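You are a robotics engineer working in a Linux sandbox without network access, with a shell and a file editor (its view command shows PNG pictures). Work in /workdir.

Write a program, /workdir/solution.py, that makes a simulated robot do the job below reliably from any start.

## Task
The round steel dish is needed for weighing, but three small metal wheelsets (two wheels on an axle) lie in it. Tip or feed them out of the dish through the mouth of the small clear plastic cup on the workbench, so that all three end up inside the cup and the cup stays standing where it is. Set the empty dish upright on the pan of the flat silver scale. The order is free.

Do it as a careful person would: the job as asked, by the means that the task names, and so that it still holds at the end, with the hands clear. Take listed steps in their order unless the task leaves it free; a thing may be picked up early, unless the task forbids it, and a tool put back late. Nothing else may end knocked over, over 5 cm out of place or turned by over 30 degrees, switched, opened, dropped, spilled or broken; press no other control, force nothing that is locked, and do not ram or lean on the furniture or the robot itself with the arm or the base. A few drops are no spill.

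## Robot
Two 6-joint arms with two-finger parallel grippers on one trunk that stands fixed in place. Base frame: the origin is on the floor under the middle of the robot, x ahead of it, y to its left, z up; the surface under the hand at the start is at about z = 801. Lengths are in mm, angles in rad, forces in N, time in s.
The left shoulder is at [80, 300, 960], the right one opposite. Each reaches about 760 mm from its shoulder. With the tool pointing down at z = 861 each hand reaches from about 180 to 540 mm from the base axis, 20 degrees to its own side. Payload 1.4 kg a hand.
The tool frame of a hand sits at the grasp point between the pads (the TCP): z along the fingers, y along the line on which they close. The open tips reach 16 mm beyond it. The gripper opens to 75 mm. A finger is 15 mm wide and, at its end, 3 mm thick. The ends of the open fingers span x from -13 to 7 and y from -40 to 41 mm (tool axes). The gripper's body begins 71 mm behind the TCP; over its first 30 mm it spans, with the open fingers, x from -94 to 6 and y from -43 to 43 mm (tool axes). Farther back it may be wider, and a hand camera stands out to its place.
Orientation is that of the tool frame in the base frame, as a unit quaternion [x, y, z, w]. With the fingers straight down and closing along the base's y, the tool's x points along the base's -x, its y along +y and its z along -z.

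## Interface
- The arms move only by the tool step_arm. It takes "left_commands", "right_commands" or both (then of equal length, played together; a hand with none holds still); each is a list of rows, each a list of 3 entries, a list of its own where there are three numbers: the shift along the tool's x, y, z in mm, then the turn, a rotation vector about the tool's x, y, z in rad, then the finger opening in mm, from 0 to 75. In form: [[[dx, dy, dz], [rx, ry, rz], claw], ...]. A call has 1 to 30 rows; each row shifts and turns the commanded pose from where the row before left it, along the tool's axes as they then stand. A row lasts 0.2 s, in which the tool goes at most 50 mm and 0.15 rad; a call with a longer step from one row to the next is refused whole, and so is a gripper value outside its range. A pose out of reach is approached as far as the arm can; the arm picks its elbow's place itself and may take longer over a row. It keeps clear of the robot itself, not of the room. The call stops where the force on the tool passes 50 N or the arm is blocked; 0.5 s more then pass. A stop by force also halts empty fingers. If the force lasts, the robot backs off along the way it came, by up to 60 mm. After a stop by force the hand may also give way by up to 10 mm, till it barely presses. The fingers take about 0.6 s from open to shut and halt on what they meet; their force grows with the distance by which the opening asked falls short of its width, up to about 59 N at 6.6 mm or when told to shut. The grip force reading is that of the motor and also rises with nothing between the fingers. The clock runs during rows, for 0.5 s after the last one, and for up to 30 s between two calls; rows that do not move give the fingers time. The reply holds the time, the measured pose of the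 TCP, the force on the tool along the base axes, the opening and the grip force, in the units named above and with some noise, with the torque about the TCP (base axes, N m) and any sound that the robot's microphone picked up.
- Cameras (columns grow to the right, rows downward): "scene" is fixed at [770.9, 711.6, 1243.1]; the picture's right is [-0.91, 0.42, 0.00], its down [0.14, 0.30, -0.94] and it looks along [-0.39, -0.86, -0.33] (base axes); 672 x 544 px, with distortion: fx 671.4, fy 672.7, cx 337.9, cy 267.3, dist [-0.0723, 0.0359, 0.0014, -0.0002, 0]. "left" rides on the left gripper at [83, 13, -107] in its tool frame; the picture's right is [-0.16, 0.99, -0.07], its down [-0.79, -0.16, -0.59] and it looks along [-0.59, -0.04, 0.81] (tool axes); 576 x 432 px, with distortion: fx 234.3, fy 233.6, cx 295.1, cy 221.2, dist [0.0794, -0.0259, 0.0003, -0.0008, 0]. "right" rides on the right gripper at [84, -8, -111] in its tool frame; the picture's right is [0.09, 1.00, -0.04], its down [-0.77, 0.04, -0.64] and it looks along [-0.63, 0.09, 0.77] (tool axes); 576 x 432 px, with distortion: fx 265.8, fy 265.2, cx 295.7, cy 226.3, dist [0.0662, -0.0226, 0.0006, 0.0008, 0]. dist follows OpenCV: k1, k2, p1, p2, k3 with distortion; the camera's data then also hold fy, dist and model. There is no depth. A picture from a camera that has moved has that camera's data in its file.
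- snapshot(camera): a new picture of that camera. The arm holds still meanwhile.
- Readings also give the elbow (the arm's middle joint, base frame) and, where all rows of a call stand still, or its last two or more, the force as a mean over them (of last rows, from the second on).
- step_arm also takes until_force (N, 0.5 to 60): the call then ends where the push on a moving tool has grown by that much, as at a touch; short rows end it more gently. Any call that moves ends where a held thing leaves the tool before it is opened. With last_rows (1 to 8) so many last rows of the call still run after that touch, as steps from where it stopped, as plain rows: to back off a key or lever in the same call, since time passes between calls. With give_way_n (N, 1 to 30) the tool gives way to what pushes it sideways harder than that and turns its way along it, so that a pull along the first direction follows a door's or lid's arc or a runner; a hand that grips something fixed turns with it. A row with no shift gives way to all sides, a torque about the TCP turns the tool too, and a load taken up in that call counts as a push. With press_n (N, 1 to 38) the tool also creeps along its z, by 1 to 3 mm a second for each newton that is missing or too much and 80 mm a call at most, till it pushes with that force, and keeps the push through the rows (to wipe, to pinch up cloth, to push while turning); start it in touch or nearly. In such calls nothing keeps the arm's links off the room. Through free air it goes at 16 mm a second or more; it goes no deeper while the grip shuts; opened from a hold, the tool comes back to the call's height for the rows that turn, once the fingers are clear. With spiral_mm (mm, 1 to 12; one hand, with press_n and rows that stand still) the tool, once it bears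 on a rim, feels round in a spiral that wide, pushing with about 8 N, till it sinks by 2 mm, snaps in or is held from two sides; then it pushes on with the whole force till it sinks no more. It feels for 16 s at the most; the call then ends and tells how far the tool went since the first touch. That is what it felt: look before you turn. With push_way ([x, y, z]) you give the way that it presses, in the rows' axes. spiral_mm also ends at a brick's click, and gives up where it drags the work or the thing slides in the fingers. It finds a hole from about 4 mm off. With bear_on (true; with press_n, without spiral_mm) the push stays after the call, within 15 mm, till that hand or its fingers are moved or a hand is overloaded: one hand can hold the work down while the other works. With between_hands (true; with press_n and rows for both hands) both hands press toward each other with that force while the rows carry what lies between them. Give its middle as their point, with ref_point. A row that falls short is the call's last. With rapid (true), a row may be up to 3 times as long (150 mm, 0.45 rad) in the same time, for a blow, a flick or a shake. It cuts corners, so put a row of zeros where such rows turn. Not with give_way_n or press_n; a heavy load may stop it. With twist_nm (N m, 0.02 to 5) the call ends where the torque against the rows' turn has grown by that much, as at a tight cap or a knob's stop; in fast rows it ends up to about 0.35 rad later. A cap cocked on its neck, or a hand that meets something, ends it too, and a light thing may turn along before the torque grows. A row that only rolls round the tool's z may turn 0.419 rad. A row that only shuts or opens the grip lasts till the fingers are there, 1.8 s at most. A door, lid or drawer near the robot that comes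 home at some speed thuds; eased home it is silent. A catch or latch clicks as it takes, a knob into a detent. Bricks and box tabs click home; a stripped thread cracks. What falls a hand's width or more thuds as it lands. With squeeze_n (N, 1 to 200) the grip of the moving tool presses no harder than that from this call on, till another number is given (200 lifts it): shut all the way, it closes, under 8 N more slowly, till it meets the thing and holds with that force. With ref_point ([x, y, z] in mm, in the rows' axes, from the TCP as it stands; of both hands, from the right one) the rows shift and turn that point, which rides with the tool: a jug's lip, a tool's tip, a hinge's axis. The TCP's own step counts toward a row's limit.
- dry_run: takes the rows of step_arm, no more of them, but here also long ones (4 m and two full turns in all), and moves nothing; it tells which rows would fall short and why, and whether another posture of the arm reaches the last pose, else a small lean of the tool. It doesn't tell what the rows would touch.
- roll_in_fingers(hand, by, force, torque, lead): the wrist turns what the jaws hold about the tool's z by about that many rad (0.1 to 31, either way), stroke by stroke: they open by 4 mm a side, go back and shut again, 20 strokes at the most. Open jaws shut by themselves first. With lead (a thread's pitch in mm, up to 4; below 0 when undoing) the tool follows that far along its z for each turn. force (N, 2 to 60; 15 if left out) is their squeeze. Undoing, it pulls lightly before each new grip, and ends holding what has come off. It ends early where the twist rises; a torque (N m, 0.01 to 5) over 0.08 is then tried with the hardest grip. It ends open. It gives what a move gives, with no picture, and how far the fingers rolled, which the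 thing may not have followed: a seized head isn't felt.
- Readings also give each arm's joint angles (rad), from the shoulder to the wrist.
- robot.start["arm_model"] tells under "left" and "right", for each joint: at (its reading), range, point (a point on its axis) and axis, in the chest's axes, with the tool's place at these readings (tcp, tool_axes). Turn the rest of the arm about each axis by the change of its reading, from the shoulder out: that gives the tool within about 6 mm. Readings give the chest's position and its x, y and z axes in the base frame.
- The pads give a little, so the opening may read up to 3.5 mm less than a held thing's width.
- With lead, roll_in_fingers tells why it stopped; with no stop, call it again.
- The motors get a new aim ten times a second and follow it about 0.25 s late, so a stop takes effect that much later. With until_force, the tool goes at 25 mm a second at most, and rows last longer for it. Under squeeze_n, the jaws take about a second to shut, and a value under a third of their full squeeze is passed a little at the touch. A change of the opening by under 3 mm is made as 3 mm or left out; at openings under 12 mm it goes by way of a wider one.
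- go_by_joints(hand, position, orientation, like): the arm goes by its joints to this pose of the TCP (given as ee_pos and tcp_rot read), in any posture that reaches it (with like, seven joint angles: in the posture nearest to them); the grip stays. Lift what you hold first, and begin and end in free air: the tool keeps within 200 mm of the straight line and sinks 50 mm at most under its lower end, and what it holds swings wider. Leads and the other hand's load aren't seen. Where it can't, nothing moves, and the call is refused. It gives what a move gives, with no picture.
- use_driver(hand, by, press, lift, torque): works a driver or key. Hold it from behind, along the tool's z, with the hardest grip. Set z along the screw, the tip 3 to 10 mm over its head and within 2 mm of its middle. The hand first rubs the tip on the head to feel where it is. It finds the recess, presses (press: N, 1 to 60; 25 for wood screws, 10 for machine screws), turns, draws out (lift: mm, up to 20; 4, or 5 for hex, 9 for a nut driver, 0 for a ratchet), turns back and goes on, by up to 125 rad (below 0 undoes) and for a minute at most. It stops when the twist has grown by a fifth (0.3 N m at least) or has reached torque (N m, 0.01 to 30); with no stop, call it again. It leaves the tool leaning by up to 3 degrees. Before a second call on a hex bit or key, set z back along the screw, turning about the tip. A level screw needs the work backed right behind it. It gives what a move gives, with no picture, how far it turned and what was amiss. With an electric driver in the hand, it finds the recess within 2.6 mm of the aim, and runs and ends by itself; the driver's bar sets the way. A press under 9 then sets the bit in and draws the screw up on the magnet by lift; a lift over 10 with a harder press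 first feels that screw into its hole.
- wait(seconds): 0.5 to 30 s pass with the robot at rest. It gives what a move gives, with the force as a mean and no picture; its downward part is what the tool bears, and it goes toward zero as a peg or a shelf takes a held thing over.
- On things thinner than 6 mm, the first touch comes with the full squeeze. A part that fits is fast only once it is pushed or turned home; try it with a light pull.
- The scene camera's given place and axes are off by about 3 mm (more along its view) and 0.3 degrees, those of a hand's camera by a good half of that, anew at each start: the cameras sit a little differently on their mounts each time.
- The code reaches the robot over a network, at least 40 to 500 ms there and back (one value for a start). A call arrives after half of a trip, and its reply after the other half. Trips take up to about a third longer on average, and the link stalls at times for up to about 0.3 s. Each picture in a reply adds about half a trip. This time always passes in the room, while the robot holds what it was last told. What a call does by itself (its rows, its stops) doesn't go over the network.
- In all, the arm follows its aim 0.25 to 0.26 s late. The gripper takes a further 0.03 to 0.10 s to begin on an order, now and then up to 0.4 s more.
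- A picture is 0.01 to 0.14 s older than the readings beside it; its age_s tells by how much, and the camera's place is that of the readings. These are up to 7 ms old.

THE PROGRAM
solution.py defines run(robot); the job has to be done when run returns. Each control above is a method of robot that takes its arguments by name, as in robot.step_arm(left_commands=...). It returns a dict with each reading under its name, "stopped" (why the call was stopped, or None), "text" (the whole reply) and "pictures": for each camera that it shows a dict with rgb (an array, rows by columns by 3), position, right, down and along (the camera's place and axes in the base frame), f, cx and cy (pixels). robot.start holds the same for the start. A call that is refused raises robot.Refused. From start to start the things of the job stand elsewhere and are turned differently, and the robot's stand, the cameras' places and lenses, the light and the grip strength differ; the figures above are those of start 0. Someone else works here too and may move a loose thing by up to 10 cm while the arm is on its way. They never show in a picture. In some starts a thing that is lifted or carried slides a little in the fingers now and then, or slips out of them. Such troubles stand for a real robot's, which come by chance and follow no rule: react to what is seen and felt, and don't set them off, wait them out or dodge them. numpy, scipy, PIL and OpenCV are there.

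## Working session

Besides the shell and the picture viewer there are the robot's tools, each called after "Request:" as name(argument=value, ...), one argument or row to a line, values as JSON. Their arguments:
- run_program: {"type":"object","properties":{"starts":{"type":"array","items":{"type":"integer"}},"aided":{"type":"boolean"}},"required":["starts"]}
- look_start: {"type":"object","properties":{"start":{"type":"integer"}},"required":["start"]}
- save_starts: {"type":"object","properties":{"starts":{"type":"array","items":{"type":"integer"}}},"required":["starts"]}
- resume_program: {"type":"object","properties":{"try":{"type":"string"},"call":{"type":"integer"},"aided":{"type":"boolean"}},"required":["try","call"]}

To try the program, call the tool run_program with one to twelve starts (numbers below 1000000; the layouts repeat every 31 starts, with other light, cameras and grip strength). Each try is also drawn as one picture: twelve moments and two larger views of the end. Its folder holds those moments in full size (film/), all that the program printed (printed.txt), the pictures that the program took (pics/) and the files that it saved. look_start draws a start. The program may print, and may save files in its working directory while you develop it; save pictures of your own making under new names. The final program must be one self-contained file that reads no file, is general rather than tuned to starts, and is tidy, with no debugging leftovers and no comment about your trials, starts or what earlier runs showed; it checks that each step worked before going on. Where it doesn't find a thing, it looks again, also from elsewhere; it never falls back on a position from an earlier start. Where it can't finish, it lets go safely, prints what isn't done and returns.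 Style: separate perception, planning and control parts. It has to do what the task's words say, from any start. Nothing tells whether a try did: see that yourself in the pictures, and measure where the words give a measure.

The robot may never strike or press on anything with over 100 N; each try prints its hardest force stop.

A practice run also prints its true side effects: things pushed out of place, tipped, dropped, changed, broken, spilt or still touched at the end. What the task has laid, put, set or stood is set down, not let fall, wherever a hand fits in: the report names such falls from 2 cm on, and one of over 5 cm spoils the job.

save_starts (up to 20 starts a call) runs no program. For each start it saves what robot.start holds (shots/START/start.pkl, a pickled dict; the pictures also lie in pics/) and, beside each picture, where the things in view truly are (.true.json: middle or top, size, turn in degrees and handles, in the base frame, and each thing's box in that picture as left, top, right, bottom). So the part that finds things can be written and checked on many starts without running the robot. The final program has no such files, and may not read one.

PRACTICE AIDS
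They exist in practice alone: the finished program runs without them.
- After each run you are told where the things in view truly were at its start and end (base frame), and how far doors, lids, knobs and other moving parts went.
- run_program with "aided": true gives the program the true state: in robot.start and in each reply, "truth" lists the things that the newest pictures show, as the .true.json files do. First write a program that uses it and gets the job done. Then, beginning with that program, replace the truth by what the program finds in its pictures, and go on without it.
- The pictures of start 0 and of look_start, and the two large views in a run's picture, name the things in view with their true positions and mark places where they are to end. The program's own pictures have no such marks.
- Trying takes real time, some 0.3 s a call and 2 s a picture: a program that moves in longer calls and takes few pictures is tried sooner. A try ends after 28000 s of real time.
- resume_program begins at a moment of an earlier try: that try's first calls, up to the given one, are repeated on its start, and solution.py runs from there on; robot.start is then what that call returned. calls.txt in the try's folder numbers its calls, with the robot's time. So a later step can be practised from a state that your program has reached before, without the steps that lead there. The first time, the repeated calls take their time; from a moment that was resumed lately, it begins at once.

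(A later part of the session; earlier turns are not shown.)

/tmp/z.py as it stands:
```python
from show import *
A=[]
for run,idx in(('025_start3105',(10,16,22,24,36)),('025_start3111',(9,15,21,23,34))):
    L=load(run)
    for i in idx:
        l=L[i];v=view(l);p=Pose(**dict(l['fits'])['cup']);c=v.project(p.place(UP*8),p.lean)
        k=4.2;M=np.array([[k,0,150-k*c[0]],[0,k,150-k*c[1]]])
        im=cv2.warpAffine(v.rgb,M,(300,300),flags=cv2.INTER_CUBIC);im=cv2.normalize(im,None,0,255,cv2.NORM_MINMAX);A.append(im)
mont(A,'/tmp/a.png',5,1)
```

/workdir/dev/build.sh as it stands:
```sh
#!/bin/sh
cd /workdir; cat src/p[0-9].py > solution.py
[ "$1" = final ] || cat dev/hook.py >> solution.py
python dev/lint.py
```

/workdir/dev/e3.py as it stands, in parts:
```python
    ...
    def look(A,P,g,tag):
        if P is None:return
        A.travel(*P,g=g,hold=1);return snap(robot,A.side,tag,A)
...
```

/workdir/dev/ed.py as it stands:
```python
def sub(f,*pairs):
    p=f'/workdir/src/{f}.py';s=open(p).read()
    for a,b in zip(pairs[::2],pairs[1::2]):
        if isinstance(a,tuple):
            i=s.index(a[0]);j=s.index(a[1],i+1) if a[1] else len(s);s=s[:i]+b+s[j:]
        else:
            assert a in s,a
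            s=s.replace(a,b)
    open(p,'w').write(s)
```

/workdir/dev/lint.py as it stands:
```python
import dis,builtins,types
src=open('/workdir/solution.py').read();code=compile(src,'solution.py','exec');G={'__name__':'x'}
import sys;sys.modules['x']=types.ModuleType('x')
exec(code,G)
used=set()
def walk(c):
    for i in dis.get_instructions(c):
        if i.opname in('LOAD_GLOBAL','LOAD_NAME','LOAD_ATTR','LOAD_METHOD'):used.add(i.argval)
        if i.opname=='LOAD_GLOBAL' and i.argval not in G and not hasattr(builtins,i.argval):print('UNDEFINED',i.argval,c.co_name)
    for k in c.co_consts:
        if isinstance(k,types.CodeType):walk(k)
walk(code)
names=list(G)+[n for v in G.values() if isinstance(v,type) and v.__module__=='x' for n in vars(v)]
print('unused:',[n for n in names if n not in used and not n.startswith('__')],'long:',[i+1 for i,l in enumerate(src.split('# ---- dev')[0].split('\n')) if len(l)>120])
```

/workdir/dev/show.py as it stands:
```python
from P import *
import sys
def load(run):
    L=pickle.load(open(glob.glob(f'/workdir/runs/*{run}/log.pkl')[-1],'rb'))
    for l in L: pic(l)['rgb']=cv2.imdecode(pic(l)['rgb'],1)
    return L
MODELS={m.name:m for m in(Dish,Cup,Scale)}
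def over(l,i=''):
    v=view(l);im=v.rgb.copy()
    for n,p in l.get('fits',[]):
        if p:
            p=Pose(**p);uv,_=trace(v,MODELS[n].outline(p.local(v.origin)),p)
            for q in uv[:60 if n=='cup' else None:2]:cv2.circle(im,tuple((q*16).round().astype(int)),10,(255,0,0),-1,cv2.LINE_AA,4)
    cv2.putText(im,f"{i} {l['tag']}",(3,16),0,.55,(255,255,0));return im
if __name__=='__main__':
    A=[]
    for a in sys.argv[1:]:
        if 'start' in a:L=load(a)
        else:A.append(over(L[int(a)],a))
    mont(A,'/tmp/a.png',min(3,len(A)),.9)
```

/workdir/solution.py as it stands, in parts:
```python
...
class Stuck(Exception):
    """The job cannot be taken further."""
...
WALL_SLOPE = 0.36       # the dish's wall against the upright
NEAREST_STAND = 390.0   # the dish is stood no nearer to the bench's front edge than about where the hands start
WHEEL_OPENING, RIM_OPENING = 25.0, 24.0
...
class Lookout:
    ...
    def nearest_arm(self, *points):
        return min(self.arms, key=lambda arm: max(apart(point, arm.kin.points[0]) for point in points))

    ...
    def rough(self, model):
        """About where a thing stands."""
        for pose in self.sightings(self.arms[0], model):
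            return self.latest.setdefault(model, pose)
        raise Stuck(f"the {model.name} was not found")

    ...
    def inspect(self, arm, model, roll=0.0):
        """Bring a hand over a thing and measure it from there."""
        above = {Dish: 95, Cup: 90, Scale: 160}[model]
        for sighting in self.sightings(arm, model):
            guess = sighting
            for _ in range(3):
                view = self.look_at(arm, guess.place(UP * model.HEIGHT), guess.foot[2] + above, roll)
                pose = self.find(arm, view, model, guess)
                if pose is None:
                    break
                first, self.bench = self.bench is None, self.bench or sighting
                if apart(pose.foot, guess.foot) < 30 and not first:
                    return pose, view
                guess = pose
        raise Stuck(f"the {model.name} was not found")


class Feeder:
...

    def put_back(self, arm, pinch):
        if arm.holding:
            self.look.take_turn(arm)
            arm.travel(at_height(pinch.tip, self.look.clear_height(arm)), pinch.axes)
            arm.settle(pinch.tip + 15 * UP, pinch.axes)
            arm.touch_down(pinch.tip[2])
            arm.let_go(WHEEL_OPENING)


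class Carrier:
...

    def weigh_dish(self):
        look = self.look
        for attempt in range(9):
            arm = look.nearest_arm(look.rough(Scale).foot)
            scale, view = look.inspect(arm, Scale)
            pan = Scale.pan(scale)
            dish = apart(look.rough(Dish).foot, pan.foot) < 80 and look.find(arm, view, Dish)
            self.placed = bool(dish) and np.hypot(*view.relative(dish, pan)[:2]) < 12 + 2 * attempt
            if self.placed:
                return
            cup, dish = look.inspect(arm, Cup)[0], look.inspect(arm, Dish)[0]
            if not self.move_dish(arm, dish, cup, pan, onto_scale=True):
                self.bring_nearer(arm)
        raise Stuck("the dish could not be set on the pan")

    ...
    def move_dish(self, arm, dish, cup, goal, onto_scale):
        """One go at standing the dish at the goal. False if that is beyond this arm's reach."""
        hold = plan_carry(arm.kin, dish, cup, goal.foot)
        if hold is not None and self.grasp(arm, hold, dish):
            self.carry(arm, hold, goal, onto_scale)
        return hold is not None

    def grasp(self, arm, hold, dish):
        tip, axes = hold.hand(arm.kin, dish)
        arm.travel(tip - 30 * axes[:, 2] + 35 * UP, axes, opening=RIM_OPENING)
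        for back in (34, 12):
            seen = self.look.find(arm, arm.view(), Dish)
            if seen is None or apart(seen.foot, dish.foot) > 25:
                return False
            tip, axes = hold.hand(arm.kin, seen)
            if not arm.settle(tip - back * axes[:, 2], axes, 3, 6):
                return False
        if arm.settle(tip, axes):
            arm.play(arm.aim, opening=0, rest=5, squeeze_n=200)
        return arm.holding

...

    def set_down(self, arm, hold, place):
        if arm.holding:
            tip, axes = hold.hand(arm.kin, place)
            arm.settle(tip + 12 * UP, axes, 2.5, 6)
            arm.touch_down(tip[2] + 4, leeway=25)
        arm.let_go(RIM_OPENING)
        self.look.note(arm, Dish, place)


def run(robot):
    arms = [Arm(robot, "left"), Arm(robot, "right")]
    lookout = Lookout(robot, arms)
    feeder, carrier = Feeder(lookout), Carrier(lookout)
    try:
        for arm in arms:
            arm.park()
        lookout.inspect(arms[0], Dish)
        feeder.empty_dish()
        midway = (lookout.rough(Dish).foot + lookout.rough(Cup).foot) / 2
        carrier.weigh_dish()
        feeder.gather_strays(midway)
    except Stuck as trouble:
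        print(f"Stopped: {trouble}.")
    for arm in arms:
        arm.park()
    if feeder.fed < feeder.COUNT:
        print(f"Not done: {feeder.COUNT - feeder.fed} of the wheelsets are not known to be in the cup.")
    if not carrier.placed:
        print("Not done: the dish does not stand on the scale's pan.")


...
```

View /tmp/a.png

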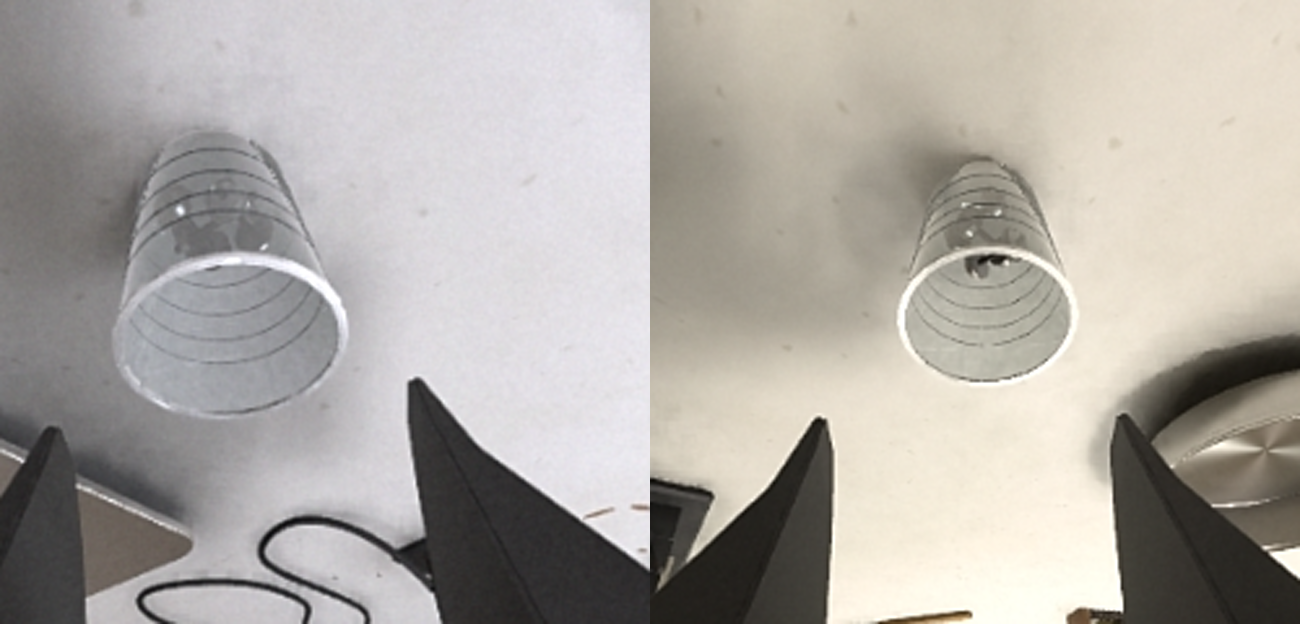

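```bash
cd /workdir/dev && echo "PYTHONPATH=$PYTHONPATH"; rm -f /tmp/a.png; PYTHONPATH=.:$PYTHONPATH python /tmp/z.py; ls -l /tmp/a.png; grep -n snapshot ../runs/025_start3105/calls.txt | sed -n '37p;$p' | cut -c1-120;  grep -n snapshot ../runs/025_start3111/calls.txt | sed -n '35p;$p' | cut -c1-120; grep -n snapshot ../runs/023_start2004/calls.txt | sed -n '37p;$p' | cut -c1-120
```

```text
-rw-r--r-- 1 agent agent 819331 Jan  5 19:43 /tmp/a.png
137:137 201.4 s snapshot
184:184 269.3 s snapshot
129:129 250.3 s snapshot
174:174 338.9 s snapshot
141:141 239.7 s snapshot
185:185 315.7 s snapshot
```

View /tmp/a.png

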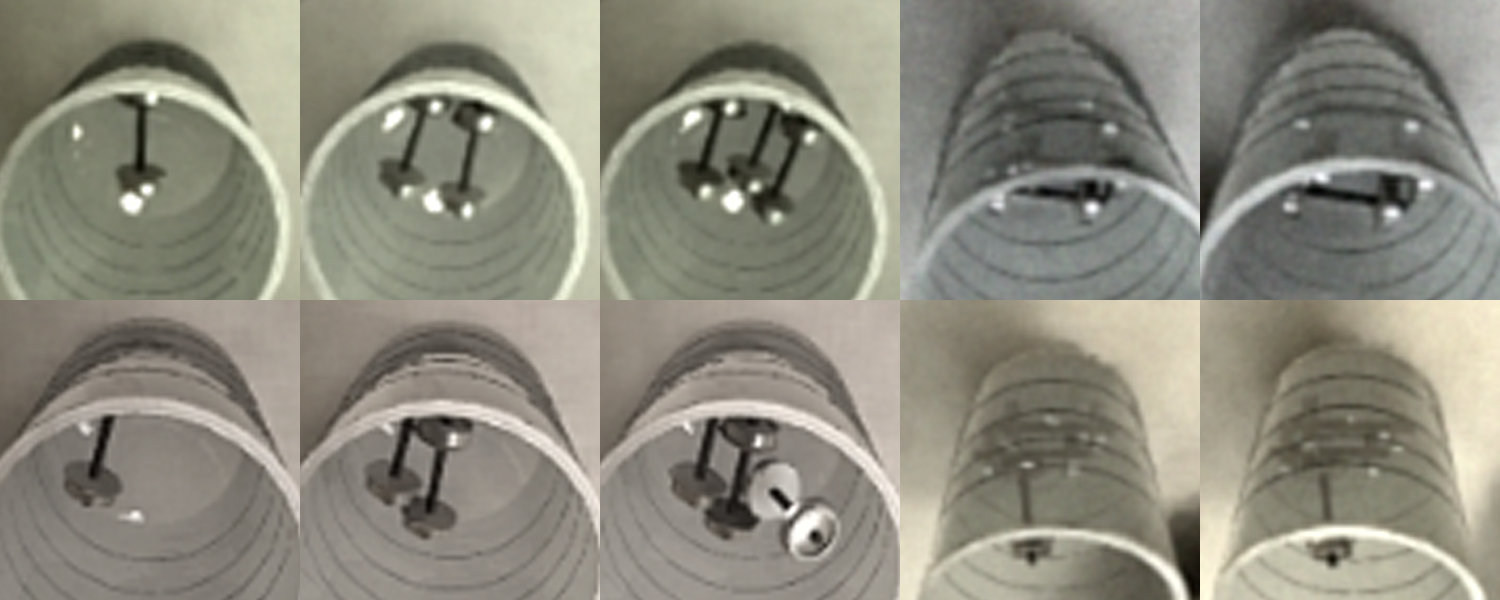

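```bash
cd /workdir && python - <<'EOF'
def sub(f,*pairs):
    p=f'src/{f}.py'; s=open(p).read()
    for a,b in pairs:
        assert s.count(a)==1,(a,s.count(a)); s=s.replace(a,b)
    open(p,'w').write(s)
sub('p3',("# the dish is stood no nearer to the bench's front edge than about where the hands start","# the dish is stood at least this far ahead, clear of the bench's front edge"))
sub('p5',
("""            if self.placed:
                return
            cup, dish = look.inspect(arm, Cup)[0], look.inspect(arm, Dish)[0]
            if not self.move_dish(arm, dish, cup, pan, onto_scale=True):
""","""            cup = look.inspect(arm, Cup)[0]
            if self.placed:
                return
            if not self.move_dish(arm, look.inspect(arm, Dish)[0], cup, pan, onto_scale=True):
"""),
("""    def weigh_dish(self):
""",'''    def weigh_dish(self):
        """Move the dish until it is seen in the middle of the pan, with the cup still standing."""
'''),
("""        lookout.inspect(arms[0], Dish)
""","""        lookout.inspect(lookout.nearest_arm(lookout.rough(Dish).foot), Dish)
"""),
("""                guess = pose
        raise Stuck(f"the {model.name} was not found")""","""                guess = pose
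        raise Stuck(f"the {model.name} was not found standing upright")"""),
("""    def grasp(self, arm, hold, dish):
""",'''    def grasp(self, arm, hold, dish):
        """Come down astride the wall, looking twice on the way, and shut. False if the rim is not held."""
'''),
("""    def put_back(self, arm, pinch):
""",'''    def put_back(self, arm, pinch):
        """Lay a held wheelset down where it was taken."""
'''),
("""    def set_down(self, arm, hold, place):
""",'''    def set_down(self, arm, hold, place):
        """Lower the dish until it stands, then let go."""
'''))
EOF
dev/build.sh final; wc -l solution.py; grep -n "open(\|truth\|dbg\|pickle\|print(" solution.py; tail -24 solution.py
```

```text
unused: ['run'] long: []
1308 solution.py
1302:        print(f"Stopped: {trouble}.")
1306:        print(f"Not done: {feeder.COUNT - feeder.fed} of the wheelsets are not known to be in the cup.")
1308:        print("Not done: the dish does not stand on the scale's pan.")
        arm.let_go(RIM_OPENING)
        self.look.note(arm, Dish, place)


def run(robot):
    arms = [Arm(robot, "left"), Arm(robot, "right")]
    lookout = Lookout(robot, arms)
    feeder, carrier = Feeder(lookout), Carrier(lookout)
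    try:
        for arm in arms:
            arm.park()
        lookout.inspect(lookout.nearest_arm(lookout.rough(Dish).foot), Dish)
        feeder.empty_dish()
        midway = (lookout.rough(Dish).foot + lookout.rough(Cup).foot) / 2
        carrier.weigh_dish()
        feeder.gather_strays(midway)
    except Stuck as trouble:
        print(f"Stopped: {trouble}.")
    for arm in arms:
        arm.park()
    if feeder.fed < feeder.COUNT:
        print(f"Not done: {feeder.COUNT - feeder.fed} of the wheelsets are not known to be in the cup.")
    if not carrier.placed:
        print("Not done: the dish does not stand on the scale's pan.")
```

Request:
run_program(
  starts=[3112,3113,3114,3115,3116,3129,3130,40007,40009,40011,40013,40015],
)

```text
start 3112: the program ran to its end; ended at 319 s after 181 calls; force stops 0; side effects: none; picture: runs/026_start3112/film.png
truly, at the start (base frame, mm): spare wheelset middle [471.0, 128.0, 831.0], turned -83.0 degrees; mixing cup middle [317.0, -115.0, 837.0], turned 134.0 degrees; spare wheelset middle [478.0, 70.0, 831.0], turned -83.0 degrees; spare wheelset middle [433.0, 94.0, 831.0], turned -83.0 degrees; steel parts dish middle [459.0, 97.0, 833.0], turned -83.0 degrees; kitchen scale pan top [433.0, -338.0, 829.0], turned -94.0 degrees; kitchen scale middle [414.0, -336.0, 820.0], turned -94.0 degrees; kitchen scale tare button middle [320.0, -387.0, 831.0], slid to -0.0 (shut 0.0, open 2.0); soldering iron cord middle [671.0, -353.0, 815.0]; soldering iron middle [733.0, -240.0, 850.0], turned -7.0 degrees; steel probe middle [716.0, 289.0, 814.0], turned -103.0 degrees; soldering iron stand middle [751.0, -242.0, 836.0], turned -97.0 degrees; sound decoder middle [781.0, 344.0, 873.0],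 turned -83.0 degrees; motor flywheel middle [781.0, 346.0, 857.0], turned to 0.0 degrees (shut 0.0, open 360.0); locomotive chassis middle [781.0, 341.0, 852.0], turned -83.0 degrees; front truck middle [773.0, 413.0, 839.0], turned to -0.0 degrees (shut 0.0, open 4.0)
truly, at the end (base frame, mm): spare wheelset middle [326.0, -116.0, 821.0], turned -162.0 degrees; mixing cup middle [318.0, -118.0, 837.0], turned 133.0 degrees; spare wheelset middle [311.0, -124.0, 821.0], turned 41.0 degrees; spare wheelset middle [313.0, -115.0, 821.0], turned -146.0 degrees; steel parts dish middle [440.0, -340.0, 851.0], turned -123.0 degrees; kitchen scale pan top [433.0, -338.0, 829.0], turned -94.0 degrees; kitchen scale tare button middle [320.0, -387.0, 831.0], slid to -0.0 (shut 0.0, open 2.0); kitchen scale middle [414.0, -336.0, 820.0], turned -94.0 degrees; soldering iron cord middle [671.0, -353.0, 815.0]
truly, parts that move: kitchen scale tare button slides from 0 (shut) to 2 (open) mm: -0 at the start, -0 to -0 on the way, -0 at the end; motor flywheel turns from 0 (shut) to 360 (open) degrees: 0 at the start, 0 to 0 on the way, 0 at the end; front truck turns from 0 (shut) to 4 (open) degrees: -0 at the start, -0 to -0 on the way, -0 at the end; top pedestal drawer slides from 0 (shut) to 474 (open) mm: 0 at the start, 0 to 0 on the way, 0 at the end; rear truck turns from 0 (shut) to 4 (open) degrees: 0 at the start, 0 to 0 on the way, 0 at the end; harness socket turns from -25 (shut) to 90 (open) degrees: -25 at the start, -25 to -25 on the way, -25 at the end; rear coupler turns from 0 (shut) to 18 (open) degrees: 0 at the start, 0 to 0 on the way, 0 at the end; rear truck trailing wheelset turns from 0 (shut) to 360 (open) degrees: 0 at the start, 0 to 0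 on the way, 0 at the end

start 3113: the program ran to its end; ended at 247 s after 158 calls; force stops 0; side effects: none; picture: runs/026_start3113/film.png
truly, at the start (base frame, mm): spare wheelset middle [508.0, 187.0, 771.0], turned -75.0 degrees; mixing cup middle [416.0, -17.0, 776.0], turned -101.0 degrees; spare wheelset middle [521.0, 135.0, 771.0], turned -75.0 degrees; spare wheelset middle [478.0, 151.0, 771.0], turned -75.0 degrees; steel parts dish middle [501.0, 157.0, 772.0], turned -75.0 degrees; kitchen scale pan top [486.0, -202.0, 769.0], turned -81.0 degrees; kitchen scale tare button middle [395.0, -268.0, 770.0], slid to -0.0 (shut 0.0, open 2.0); kitchen scale middle [469.0, -204.0, 761.0], turned -81.0 degrees
truly, at the end (base frame, mm): spare wheelset middle [416.0, -26.0, 761.0], turned -119.0 degrees; mixing cup middle [418.0, -19.0, 776.0], turned -100.0 degrees; spare wheelset middle [424.0, -14.0, 761.0], turned -142.0 degrees; spare wheelset middle [414.0, -17.0, 761.0], turned -120.0 degrees; steel parts dish middle [489.0, -206.0, 789.0], turned -109.0 degrees; kitchen scale pan top [486.0, -202.0, 769.0], turned -81.0 degrees; kitchen scale tare button middle [395.0, -268.0, 770.0], slid to -0.0 (shut 0.0, open 2.0); kitchen scale middle [469.0, -204.0, 761.0], turned -81.0 degrees
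truly, parts that move: kitchen scale tare button slides from 0 (shut) to 2 (open) mm: -0 at the start, -0 to -0 on the way, -0 at the end; rear truck turns from 0 (shut) to 4 (open) degrees: 0 at the start, 0 to 0 on the way, 0 at the end; motor flywheel turns from 0 (shut) to 360 (open) degrees: 0 at the start, 0 to 0 on the way, 0 at the end; rear coupler turns from 0 (shut) to 18 (open) degrees: -0 at the start, -0 to -0 on the way, -0 at the end; top pedestal drawer slides from 0 (shut) to 434 (open) mm: 0 at the start, 0 to 0 on the way, 0 at the end; wire harness turns from -100 (shut) to 0 (open) degrees: -0 at the start, -0 to -0 on the way, -0 at the end; harness socket turns from -25 (shut) to 90 (open) degrees: -25 at the start, -25 to -25 on the way, -25 at the end; second stand right roller turns from 0 (shut) to 360 (open) degrees: 0.1 at the start, 0.1 to 0.1 on the way, 0.1 at the end

start 3114: the program ran to its end; ended at 233 s after 152 calls; force stops 0; side effects: none; picture: runs/026_start3114/film.png
truly, at the start (base frame, mm): spare wheelset middle [453.0, 224.0, 828.0], turned -87.0 degrees; mixing cup middle [451.0, 36.0, 834.0], turned -52.0 degrees; spare wheelset middle [455.0, 166.0, 828.0], turned -87.0 degrees; spare wheelset middle [413.0, 193.0, 828.0], turned -87.0 degrees; steel parts dish middle [439.0, 194.0, 830.0], turned -87.0 degrees; kitchen scale pan top [426.0, -177.0, 827.0], turned -92.0 degrees; kitchen scale tare button middle [317.0, -229.0, 828.0], slid to -0.0 (shut 0.0, open 2.0); kitchen scale middle [407.0, -176.0, 817.0], turned -92.0 degrees; steel probe middle [591.0, 481.0, 811.0], turned -110.0 degrees; soldering iron cord middle [697.0, -235.0, 812.0]; sound decoder middle [714.0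, 488.0, 869.0], turned -77.0 degrees; motor flywheel middle [713.0, 491.0, 853.0], turned to 0.0 degrees (shut 0.0, open 360.0); locomotive chassis middle [714.0, 486.0, 849.0], turned -77.0 degrees; soldering iron middle [724.0, -88.0, 847.0], turned -1.0 degrees; wire harness middle [706.0, 533.0, 886.0], turned to -0.0 degrees (shut -100.0, open 0.0); harness socket middle [705.0, 538.0, 899.0], turned to -25.0 degrees (shut -25.0, open 90.0)
truly, at the end (base frame, mm): spare wheelset middle [458.0, 36.0, 818.0], turned -99.0 degrees; mixing cup middle [453.0, 33.0, 834.0], turned -51.0 degrees; spare wheelset middle [453.0, 31.0, 822.0], turned -133.0 degrees; spare wheelset middle [442.0, 31.0, 824.0], turned -32.0 degrees; steel parts dish middle [432.0, -176.0, 848.0], turned -126.0 degrees; kitchen scale pan top [426.0, -177.0, 827.0], turned -92.0 degrees; kitchen scale tare button middle [317.0, -229.0, 828.0], slid to -0.0 (shut 0.0, open 2.0); kitchen scale middle [407.0, -176.0, 817.0], turned -92.0 degrees
truly, parts that move: kitchen scale tare button slides from 0 (shut) to 2 (open) mm: -0 at the start, -0 to -0 on the way, -0 at the end; motor flywheel turns from 0 (shut) to 360 (open) degrees: 0 at the start, 0 to 0 on the way, 0 at the end; wire harness turns from -100 (shut) to 0 (open) degrees: -0 at the start, -0 to -0 on the way, -0 at the end; harness socket turns from -25 (shut) to 90 (open) degrees: -25 at the start, -25 to -25 on the way, -25 at the end; rear coupler turns from 0 (shut) to 18 (open) degrees: 0 at the start, 0 to 0 on the way, 0 at the end; rear truck turns from 0 (shut) to 4 (open) degrees: 0 at the start, 0 to 0 on the way, 0 at the end; second stand right roller turns from 0 (shut) to 360 (open) degrees: -0.3 at the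 start, -0.3 to -0.3 on the way, -0.3 at the end; rear truck trailing wheelset turns from 0 (shut) to 360 (open) degrees: 0 at the start, 0 to 0 on the way, 0 at the end

start 3115: the program ran to its end; ended at 239 s after 139 calls; force stops 0; side effects: none; picture: runs/026_start3115/film.png
truly, at the start (base frame, mm): spare wheelset middle [538.0, 173.0, 777.0], turned -99.0 degrees; mixing cup middle [399.0, 15.0, 782.0], turned 26.0 degrees; spare wheelset middle [529.0, 120.0, 777.0], turned -99.0 degrees; spare wheelset middle [496.0, 153.0, 777.0], turned -99.0 degrees; steel parts dish middle [519.0, 149.0, 778.0], turned -99.0 degrees; kitchen scale pan top [490.0, -231.0, 775.0], turned -96.0 degrees; kitchen scale tare button middle [385.0, -273.0, 776.0], slid to -0.0 (shut 0.0, open 2.0); kitchen scale middle [472.0, -229.0, 767.0], turned -96.0 degrees
truly, at the end (base frame, mm): spare wheelset middle [402.0, 20.0, 767.0], turned -79.0 degrees; mixing cup middle [402.0, 13.0, 782.0], turned 26.0 degrees; spare wheelset middle [399.0, 10.0, 769.0], turned 78.0 degrees; spare wheelset middle [399.0, 16.0, 769.0], turned -28.0 degrees; steel parts dish middle [492.0, -234.0, 796.0], turned -137.0 degrees; kitchen scale pan top [490.0, -231.0, 775.0], turned -96.0 degrees; kitchen scale tare button middle [385.0, -273.0, 776.0], slid to -0.0 (shut 0.0, open 2.0); kitchen scale middle [472.0, -229.0, 767.0], turned -96.0 degrees
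truly, parts that move: kitchen scale tare button slides from 0 (shut) to 2 (open) mm: -0 at the start, -0 to -0 on the way, -0 at the end; motor flywheel turns from 0 (shut) to 360 (open) degrees: 0 at the start, 0 to 0 on the way, 0 at the end; rear truck turns from 0 (shut) to 4 (open) degrees: 0 at the start, 0 to 0 on the way, 0 at the end; harness socket turns from -25 (shut) to 90 (open) degrees: -25 at the start, -25 to -25 on the way, -25 at the end; wire harness turns from -100 (shut) to 0 (open) degrees: -0 at the start, -0 to -0 on the way, -0 at the end; top pedestal drawer slides from 0 (shut) to 437 (open) mm: 0 at the start, 0 to 0 on the way, 0 at the end; front truck turns from 0 (shut) to 4 (open) degrees: -0 at the start, -0 to -0 on the way, -0 at the end; orange motor lead turns from 0 (shut) to 40 (open) degrees: 0 at the start, 0 to 0 on the way, 0 at the end

start 3116: the program ran to its end; ended at 245 s after 145 calls; force stops 0; side effects: none; picture: runs/026_start3116/film.png
truly, at the start (base frame, mm): spare wheelset middle [424.0, 192.0, 844.0], turned -72.0 degrees; mixing cup middle [446.0, -3.0, 850.0], turned 105.0 degrees; spare wheelset middle [443.0, 136.0, 844.0], turned -72.0 degrees; spare wheelset middle [394.0, 151.0, 844.0], turned -72.0 degrees; steel parts dish middle [419.0, 159.0, 845.0], turned -72.0 degrees; kitchen scale pan top [449.0, -251.0, 842.0], turned -91.0 degrees; kitchen scale tare button middle [338.0, -306.0, 843.0], slid to -0.0 (shut 0.0, open 2.0); kitchen scale middle [430.0, -250.0, 833.0], turned -91.0 degrees; soldering iron cord middle [691.0, -268.0, 828.0]; sound decoder middle [698.0, 466.0, 886.0], turned -74.0 degrees; motor flywheel middle [697.0, 468.0, 870.0], turned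 to 0.0 degrees (shut 0.0, open 360.0); locomotive chassis middle [698.0, 463.0, 865.0], turned -74.0 degrees; wire harness middle [687.0, 511.0, 903.0], turned to -0.0 degrees (shut -100.0, open 0.0); front truck middle [678.0, 533.0, 852.0], turned to -0.0 degrees (shut 0.0, open 4.0); soldering iron middle [744.0, -124.0, 863.0], turned 2.0 degrees; roller stand middle [675.0, 546.0, 833.0], turned -74.0 degrees
truly, at the end (base frame, mm): spare wheelset middle [439.0, -7.0, 833.0], turned -156.0 degrees; mixing cup middle [447.0, -4.0, 850.0], turned 106.0 degrees; spare wheelset middle [452.0, -2.0, 833.0], turned -101.0 degrees; spare wheelset middle [454.0, -12.0, 839.0], turned -82.0 degrees; steel parts dish middle [464.0, -254.0, 864.0], turned -120.0 degrees; kitchen scale pan top [449.0, -251.0, 842.0], turned -91.0 degrees; kitchen scale tare button middle [338.0, -306.0, 843.0], slid to -0.0 (shut 0.0, open 2.0); kitchen scale middle [430.0, -250.0, 833.0], turned -91.0 degrees
truly, parts that move: kitchen scale tare button slides from 0 (shut) to 2 (open) mm: -0 at the start, -0 to -0 on the way, -0 at the end; motor flywheel turns from 0 (shut) to 360 (open) degrees: 0 at the start, 0 to 0 on the way, 0 at the end; wire harness turns from -100 (shut) to 0 (open) degrees: -0 at the start, -0 to -0 on the way, -0 at the end; front truck turns from 0 (shut) to 4 (open) degrees: -0 at the start, -0 to -0 on the way, -0 at the end; rear truck turns from 0 (shut) to 4 (open) degrees: 0 at the start, 0 to 0 on the way, 0 at the end; rear coupler turns from 0 (shut) to 18 (open) degrees: 0 at the start, 0 to 0 on the way, 0 at the end; second stand right roller turns from 0 (shut) to 360 (open) degrees: 0.1 at the start, 0.1 to 0.1 on the way, 0.1 at the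 end; harness socket turns from -25 (shut) to 90 (open) degrees: -25 at the start, -25 to -25 on the way, -25 at the end

start 3129: the program ran to its end; ended at 252 s after 148 calls; force stops 0; side effects: none; picture: runs/026_start3129/film.png
truly, at the start (base frame, mm): spare wheelset middle [453.0, 216.0, 830.0], turned -67.0 degrees; mixing cup middle [529.0, -52.0, 836.0], turned 58.0 degrees; spare wheelset middle [475.0, 162.0, 830.0], turned -67.0 degrees; spare wheelset middle [425.0, 173.0, 830.0], turned -67.0 degrees; steel parts dish middle [449.0, 183.0, 832.0], turned -67.0 degrees; kitchen scale pan top [466.0, -239.0, 829.0], turned -81.0 degrees; kitchen scale tare button middle [368.0, -314.0, 830.0], slid to -0.0 (shut 0.0, open 2.0); kitchen scale middle [448.0, -242.0, 819.0], turned -81.0 degrees; steel probe middle [601.0, 490.0, 813.0], turned -35.0 degrees; soldering iron cord middle [710.0, -199.0, 814.0]; rear truck middle [727.0, 428.0, 838.0], turned to 0.0 degrees (shut 0.0, open 4.0); roller stand middle [732.0, 415.0, 819.0], turned -72.0 degrees; roller stand middle [721.0, 446.0, 819.0], turned -72.0 degrees; sound decoder middle [705.0, 495.0, 872.0], turned -72.0 degrees; motor flywheel middle [704.0, 497.0, 856.0], turned to 0.0 degrees (shut 0.0, open 360.0); locomotive chassis middle [706.0, 492.0, 851.0], turned -72.0 degrees
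truly, at the end (base frame, mm): spare wheelset middle [538.0, -53.0, 820.0], turned -60.0 degrees; mixing cup middle [533.0, -54.0, 836.0], turned 58.0 degrees; spare wheelset middle [528.0, -53.0, 824.0], turned 109.0 degrees; spare wheelset middle [535.0, -48.0, 824.0], turned -179.0 degrees; steel parts dish middle [473.0, -243.0, 851.0], turned -112.0 degrees; kitchen scale pan top [466.0, -239.0, 829.0], turned -81.0 degrees; kitchen scale tare button middle [368.0, -314.0, 830.0], slid to -0.0 (shut 0.0, open 2.0); kitchen scale middle [448.0, -242.0, 819.0], turned -81.0 degrees
truly, parts that move: kitchen scale tare button slides from 0 (shut) to 2 (open) mm: -0 at the start, -0 to -0 on the way, -0 at the end; rear truck turns from 0 (shut) to 4 (open) degrees: 0 at the start, 0 to 0 on the way, 0 at the end; motor flywheel turns from 0 (shut) to 360 (open) degrees: 0 at the start, 0 to 0 on the way, 0 at the end; wire harness turns from -100 (shut) to 0 (open) degrees: -0 at the start, -0 to -0 on the way, -0 at the end; orange motor lead turns from 0 (shut) to 40 (open) degrees: 0 at the start, 0 to 0 on the way, 0 at the end; rear coupler turns from 0 (shut) to 18 (open) degrees: -0 at the start, -0 to -0 on the way, -0 at the end; rear truck trailing wheelset turns from 0 (shut) to 360 (open) degrees: 0 at the start, 0 to 0 on the way, 0 at the end; top pedestal drawer slides from 0 (shut) to 477 (open) mm: 0 at the start, 0 to 0 on the way, 0 at the end

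start 3130: the program ran to its end; ended at 226 s after 145 calls; force stops 0; side effects: none; picture: runs/026_start3130/film.png
truly, at the start (base frame, mm): spare wheelset middle [484.0, 172.0, 832.0], turned -91.0 degrees; mixing cup middle [421.0, 30.0, 838.0], turned -67.0 degrees; spare wheelset middle [483.0, 113.0, 832.0], turned -91.0 degrees; spare wheelset middle [442.0, 144.0, 832.0], turned -91.0 degrees; steel parts dish middle [468.0, 143.0, 833.0], turned -91.0 degrees; kitchen scale pan top [495.0, -248.0, 830.0], turned -93.0 degrees; kitchen scale tare button middle [383.0, -300.0, 831.0], slid to -0.0 (shut 0.0, open 2.0); kitchen scale middle [476.0, -247.0, 821.0], turned -93.0 degrees; soldering iron cord middle [757.0, -269.0, 816.0]; rear truck middle [759.0, 390.0, 839.0], turned to 0.0 degrees (shut 0.0, open 4.0); sound decoder middle [740.0, 458.0, 874.0], turned -74.0 degrees; roller stand middle [754.0, 409.0, 821.0], turned -74.0 degrees; motor flywheel middle [739.0, 460.0, 858.0], turned to 0.0 degrees (shut 0.0, open 360.0); roller stand middle [763.0, 377.0, 821.0], turned -74.0 degrees; locomotive chassis middle [741.0, 455.0, 853.0], turned -74.0 degrees; wire harness middle [730.0, 503.0, 891.0], turned to -0.0 degrees (shut -100.0, open 0.0)
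truly, at the end (base frame, mm): spare wheelset middle [425.0, 36.0, 821.0], turned 65.0 degrees; mixing cup middle [422.0, 28.0, 838.0], turned -65.0 degrees; spare wheelset middle [418.0, 22.0, 821.0], turned -126.0 degrees; spare wheelset middle [426.0, 25.0, 821.0], turned 55.0 degrees; steel parts dish middle [498.0, -249.0, 852.0], turned -141.0 degrees; kitchen scale pan top [495.0, -248.0, 830.0], turned -93.0 degrees; kitchen scale tare button middle [383.0, -300.0, 831.0], slid to -0.0 (shut 0.0, open 2.0); kitchen scale middle [476.0, -247.0, 821.0], turned -93.0 degrees
truly, parts that move: kitchen scale tare button slides from 0 (shut) to 2 (open) mm: -0 at the start, -0 to -0 on the way, -0 at the end; rear truck turns from 0 (shut) to 4 (open) degrees: 0 at the start, 0 to 0 on the way, 0 at the end; motor flywheel turns from 0 (shut) to 360 (open) degrees: 0 at the start, 0 to 0 on the way, 0 at the end; wire harness turns from -100 (shut) to 0 (open) degrees: -0 at the start, -0 to -0 on the way, -0 at the end; harness socket turns from -25 (shut) to 90 (open) degrees: -25 at the start, -25 to -25 on the way, -25 at the end; rear coupler turns from 0 (shut) to 18 (open) degrees: 0 at the start, 0 to 0 on the way, 0 at the end; top pedestal drawer slides from 0 (shut) to 478 (open) mm: 0 at the start, 0 to 0 on the way, 0 at the end; rear truck trailing wheelset turns from 0 (shut) to 360 (open) degrees: 0 at the start, 0 to 0 on the way, 0 at the end

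start 40007: the program ran to its end; ended at 290 s after 151 calls; force stops 0; side effects: none; picture: runs/026_start40007/film.png
truly, at the start (base frame, mm): spare wheelset middle [484.0, 154.0, 841.0], turned -96.0 degrees; mixing cup middle [359.0, -99.0, 847.0], turned 74.0 degrees; spare wheelset middle [477.0, 97.0, 841.0], turned -96.0 degrees; spare wheelset middle [439.0, 130.0, 841.0], turned -96.0 degrees; steel parts dish middle [465.0, 127.0, 842.0], turned -96.0 degrees; kitchen scale pan top [441.0, -299.0, 839.0], turned -80.0 degrees; kitchen scale middle [423.0, -302.0, 830.0], turned -80.0 degrees; kitchen scale tare button middle [345.0, -374.0, 840.0], slid to -0.0 (shut 0.0, open 2.0); soldering iron cord middle [708.0, -274.0, 825.0]; sound decoder middle [745.0, 423.0, 883.0], turned -77.0 degrees; locomotive chassis middle [746.0, 420.0, 862.0], turned -77.0 degrees; soldering iron middle [761.0, -162.0, 859.0], turned 0.0 degrees; wire harness middle [737.0, 467.0, 899.0], turned to -0.0 degrees (shut -100.0, open 0.0); harness socket middle [736.0, 473.0, 913.0], turned to -25.0 degrees (shut -25.0, open 90.0); front truck middle [730.0, 490.0, 848.0], turned to -0.0 degrees (shut 0.0, open 4.0); soldering iron stand middle [778.0, -162.0, 845.0], turned -90.0 degrees
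truly, at the end (base frame, mm): spare wheelset middle [362.0, -104.0, 830.0], turned -145.0 degrees; mixing cup middle [360.0, -100.0, 847.0], turned 75.0 degrees; spare wheelset middle [353.0, -102.0, 832.0], turned -166.0 degrees; spare wheelset middle [353.0, -96.0, 830.0], turned 145.0 degrees; steel parts dish middle [454.0, -303.0, 861.0], turned -144.0 degrees; kitchen scale pan top [441.0, -299.0, 839.0], turned -80.0 degrees; kitchen scale tare button middle [345.0, -374.0, 840.0], slid to -0.0 (shut 0.0, open 2.0); kitchen scale middle [423.0, -302.0, 830.0], turned -80.0 degrees
truly, parts that move: kitchen scale tare button slides from 0 (shut) to 2 (open) mm: -0 at the start, -0 to -0 on the way, -0 at the end; wire harness turns from -100 (shut) to 0 (open) degrees: -0 at the start, -0 to -0 on the way, -0 at the end; harness socket turns from -25 (shut) to 90 (open) degrees: -25 at the start, -25 to -25 on the way, -25 at the end; front truck turns from 0 (shut) to 4 (open) degrees: -0 at the start, -0 to -0 on the way, -0 at the end; rear truck turns from 0 (shut) to 4 (open) degrees: 0 at the start, 0 to 0 on the way, 0 at the end; motor flywheel turns from 0 (shut) to 360 (open) degrees: 0 at the start, 0 to 0 on the way, 0 at the end; rear coupler turns from 0 (shut) to 18 (open) degrees: 0 at the start, 0 to 0 on the way, 0 at the end; orange motor lead turns from 0 (shut) to 40 (open) degrees: 0 at the start, 0 to 0 on the way, 0 at the end

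start 40009: the program ran to its end; ended at 300 s after 184 calls; force stops 0; side effects: none; picture: runs/026_start40009/film.png
truly, at the start (base frame, mm): spare wheelset middle [429.0, 263.0, 815.0], turned -78.0 degrees; mixing cup middle [407.0, 44.0, 821.0], turned 34.0 degrees; spare wheelset middle [441.0, 207.0, 815.0], turned -78.0 degrees; spare wheelset middle [395.0, 227.0, 815.0], turned -78.0 degrees; steel parts dish middle [420.0, 232.0, 817.0], turned -78.0 degrees; kitchen scale pan top [471.0, -204.0, 814.0], turned -94.0 degrees; kitchen scale tare button middle [361.0, -254.0, 815.0], slid to -0.0 (shut 0.0, open 2.0); kitchen scale middle [453.0, -203.0, 805.0], turned -94.0 degrees; steel probe middle [612.0, 493.0, 798.0], turned -91.0 degrees; soldering iron cord middle [707.0, -185.0, 800.0]; sound decoder middle [687.0, 535.0, 857.0], turned -72.0 degrees; motor flywheel middle [687.0, 538.0, 841.0], turned to 0.0 degrees (shut 0.0, open 360.0); locomotive chassis middle [688.0, 533.0, 836.0], turned -72.0 degrees; wire harness middle [675.0, 579.0, 873.0], turned to -0.0 degrees (shut -100.0, open 0.0); harness socket middle [674.0, 584.0, 886.0], turned to -25.0 degrees (shut -25.0, open 90.0); second stand right roller middle [673.0, 579.0, 809.0], turned to -0.3 degrees (shut 0.0, open 360.0)
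truly, at the end (base frame, mm): spare wheelset middle [417.0, 46.0, 805.0], turned 16.0 degrees; mixing cup middle [409.0, 44.0, 821.0], turned 33.0 degrees; spare wheelset middle [403.0, 42.0, 807.0], turned 159.0 degrees; spare wheelset middle [404.0, 44.0, 805.0], turned -114.0 degrees; steel parts dish middle [477.0, -204.0, 835.0], turned -125.0 degrees; kitchen scale pan top [471.0, -204.0, 814.0], turned -94.0 degrees; kitchen scale tare button middle [361.0, -254.0, 815.0], slid to -0.0 (shut 0.0, open 2.0); kitchen scale middle [453.0, -203.0, 805.0], turned -94.0 degrees
truly, parts that move: kitchen scale tare button slides from 0 (shut) to 2 (open) mm: -0 at the start, -0 to -0 on the way, -0 at the end; motor flywheel turns from 0 (shut) to 360 (open) degrees: 0 at the start, 0 to 0 on the way, 0 at the end; wire harness turns from -100 (shut) to 0 (open) degrees: -0 at the start, -0 to -0 on the way, -0 at the end; harness socket turns from -25 (shut) to 90 (open) degrees: -25 at the start, -25 to -25 on the way, -25 at the end; second stand right roller turns from 0 (shut) to 360 (open) degrees: -0.3 at the start, -0.3 to -0.3 on the way, -0.3 at the end; front truck trailing wheelset turns from 0 (shut) to 360 (open) degrees: 0 at the start, 0 to 0 on the way, 0 at the end; rear truck turns from 0 (shut) to 4 (open) degrees: 0 at the start, 0 to 0 on the way, 0 at the end; rear truck trailing wheelset turns from 0 (shut) to 360 (open) degrees: 0 at the start, 0 to 0 on the way, 0 at the end

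start 40011: the program ran to its end; ended at 294 s after 163 calls; force stops 0; side effects: none; picture: runs/026_start40011/film.png
truly, at the start (base frame, mm): spare wheelset middle [516.0, 245.0, 750.0], turned -96.0 degrees; mixing cup middle [437.0, 0.0, 755.0], turned -127.0 degrees; spare wheelset middle [511.0, 193.0, 750.0], turned -96.0 degrees; spare wheelset middle [477.0, 223.0, 750.0], turned -96.0 degrees; steel parts dish middle [500.0, 220.0, 751.0], turned -96.0 degrees; kitchen scale pan top [537.0, -176.0, 748.0], turned -96.0 degrees; kitchen scale tare button middle [435.0, -217.0, 749.0], slid to -0.0 (shut 0.0, open 2.0); kitchen scale middle [520.0, -174.0, 740.0], turned -96.0 degrees
truly, at the end (base frame, mm): spare wheelset middle [437.0, 1.0, 740.0], turned -131.0 degrees; mixing cup middle [439.0, -2.0, 755.0], turned -127.0 degrees; spare wheelset middle [445.0, 3.0, 740.0], turned -136.0 degrees; spare wheelset middle [435.0, -7.0, 740.0], turned 35.0 degrees; steel parts dish middle [547.0, -176.0, 768.0], turned -136.0 degrees; kitchen scale pan top [537.0, -176.0, 748.0], turned -96.0 degrees; kitchen scale tare button middle [435.0, -217.0, 749.0], slid to -0.0 (shut 0.0, open 2.0); kitchen scale middle [520.0, -174.0, 740.0], turned -96.0 degrees
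truly, parts that move: kitchen scale tare button slides from 0 (shut) to 2 (open) mm: -0 at the start, -0 to -0 on the way, -0 at the end; rear truck turns from 0 (shut) to 4 (open) degrees: 0 at the start, 0 to 0 on the way, 0 at the end; motor flywheel turns from 0 (shut) to 360 (open) degrees: 0 at the start, 0 to 0 on the way, 0 at the end; wire harness turns from -100 (shut) to 0 (open) degrees: -0 at the start, -0 to -0 on the way, -0 at the end; rear coupler turns from 0 (shut) to 18 (open) degrees: 0 at the start, 0 to 0 on the way, 0 at the end; top pedestal drawer slides from 0 (shut) to 423 (open) mm: 0 at the start, 0 to 0 on the way, 0 at the end; harness socket turns from -25 (shut) to 90 (open) degrees: -25 at the start, -25 to -25 on the way, -25 at the end; orange motor lead turns from 0 (shut) to 40 (open) degrees: 0 at the start, 0 to 0 on the way, 0 at the end

start 40013: the program ran to its end; ended at 279 s after 172 calls; force stops 0; side effects: mixing cup was pushed out of place; picture: runs/026_start40013/film.png
truly, at the start (base frame, mm): spare wheelset middle [468.0, 202.0, 760.0], turned -77.0 degrees; mixing cup middle [455.0, 17.0, 766.0], turned -28.0 degrees; spare wheelset middle [479.0, 150.0, 760.0], turned -77.0 degrees; spare wheelset middle [436.0, 168.0, 760.0], turned -77.0 degrees; steel parts dish middle [460.0, 173.0, 762.0], turned -77.0 degrees; kitchen scale pan top [479.0, -234.0, 759.0], turned -92.0 degrees; kitchen scale tare button middle [379.0, -282.0, 760.0], slid to -0.0 (shut 0.0, open 2.0); kitchen scale middle [462.0, -233.0, 750.0], turned -92.0 degrees
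truly, at the end (base frame, mm): spare wheelset middle [455.0, -8.0, 751.0], turned -83.0 degrees; mixing cup middle [458.0, -13.0, 766.0], turned 18.0 degrees; spare wheelset middle [463.0, -16.0, 751.0], turned -64.0 degrees; spare wheelset middle [452.0, -11.0, 752.0], turned -35.0 degrees; steel parts dish middle [492.0, -237.0, 779.0], turned -116.0 degrees; kitchen scale pan top [479.0, -234.0, 759.0], turned -92.0 degrees; kitchen scale tare button middle [379.0, -282.0, 760.0], slid to -0.0 (shut 0.0, open 2.0); kitchen scale middle [462.0, -233.0, 750.0], turned -92.0 degrees
truly, parts that move: kitchen scale tare button slides from 0 (shut) to 2 (open) mm: -0 at the start, -0 to -0 on the way, -0 at the end; rear truck turns from 0 (shut) to 4 (open) degrees: 0 at the start, 0 to 0 on the way, 0 at the end; motor flywheel turns from 0 (shut) to 360 (open) degrees: 0 at the start, 0 to 0 on the way, 0 at the end; harness socket turns from -25 (shut) to 90 (open) degrees: -25 at the start, -25 to -25 on the way, -25 at the end; wire harness turns from -100 (shut) to 0 (open) degrees: -0 at the start, -0 to -0 on the way, -0 at the end; top pedestal drawer slides from 0 (shut) to 431 (open) mm: 0 at the start, 0 to 0 on the way, 0 at the end; front truck turns from 0 (shut) to 4 (open) degrees: -0 at the start, -0 to -0 on the way, -0 at the end; rear coupler turns from 0 (shut) to 18 (open) degrees: 0 at the start, 0 to 0 on the way, 0 at the end

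start 40015: the program ran to its end; ended at 216 s after 145 calls; force stops 0; side effects: none; picture: runs/026_start40015/film.png
truly, at the start (base frame, mm): spare wheelset middle [450.0, 214.0, 747.0], turned -79.0 degrees; mixing cup middle [368.0, 17.0, 752.0], turned 130.0 degrees; spare wheelset middle [460.0, 162.0, 747.0], turned -79.0 degrees; spare wheelset middle [418.0, 181.0, 747.0], turned -79.0 degrees; steel parts dish middle [441.0, 186.0, 748.0], turned -79.0 degrees; kitchen scale pan top [478.0, -196.0, 745.0], turned -90.0 degrees; kitchen scale tare button middle [380.0, -248.0, 746.0], slid to -0.0 (shut 0.0, open 2.0); kitchen scale middle [461.0, -196.0, 737.0], turned -90.0 degrees
truly, at the end (base frame, mm): spare wheelset middle [368.0, 19.0, 737.0], turned -140.0 degrees; mixing cup middle [367.0, 18.0, 752.0], turned 129.0 degrees; spare wheelset middle [375.0, 21.0, 744.0], turned 23.0 degrees; spare wheelset middle [361.0, 12.0, 737.0], turned -140.0 degrees; steel parts dish middle [485.0, -198.0, 765.0], turned -123.0 degrees; kitchen scale pan top [478.0, -196.0, 745.0], turned -90.0 degrees; kitchen scale tare button middle [380.0, -248.0, 746.0], slid to -0.0 (shut 0.0, open 2.0); kitchen scale middle [461.0, -196.0, 737.0], turned -90.0 degrees
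truly, parts that move: kitchen scale tare button slides from 0 (shut) to 2 (open) mm: -0 at the start, -0 to -0 on the way, -0 at the end; rear truck turns from 0 (shut) to 4 (open) degrees: 0 at the start, 0 to 0 on the way, 0 at the end; motor flywheel turns from 0 (shut) to 360 (open) degrees: 0 at the start, 0 to 0 on the way, 0 at the end; rear coupler turns from 0 (shut) to 18 (open) degrees: 0 at the start, 0 to 0 on the way, 0 at the end; top pedestal drawer slides from 0 (shut) to 429 (open) mm: 0 at the start, 0 to 0 on the way, 0 at the end; harness socket turns from -25 (shut) to 90 (open) degrees: -25 at the start, -25 to -25 on the way, -25 at the end; wire harness turns from -100 (shut) to 0 (open) degrees: -0 at the start, -0 to -0 on the way, -0 at the end; second stand right roller turns from 0 (shut) to 360 (open) degrees: -0.3 at the start, -0.3 to -0.3 on the way, -0.3 at the end
```

```bash
cd /workdir && cat runs/026_*/printed.txt; cp solution.py dev/final_026.py; dev/build.sh; python - <<'EOF'
import cv2,glob,numpy as np
fs=sorted(glob.glob('runs/026_start40013/pics/*.png'))
fs=[f for f in fs if '000_' not in f]
A=[]
for f in fs:
    im=cv2.resize(cv2.imread(f),(240,180),interpolation=cv2.INTER_AREA);cv2.putText(im,f.split('/')[-1][:5],(2,14),0,.5,(0,0,255),2);A.append(im)
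while len(A)%8:A.append(A[0]*0)
cv2.imwrite('/tmp/a.png',np.vstack([np.hstack(A[i:i+8]) for i in range(0,len(A),8)]))
EOF
```

```text
unused: ['sys'] long: []
```

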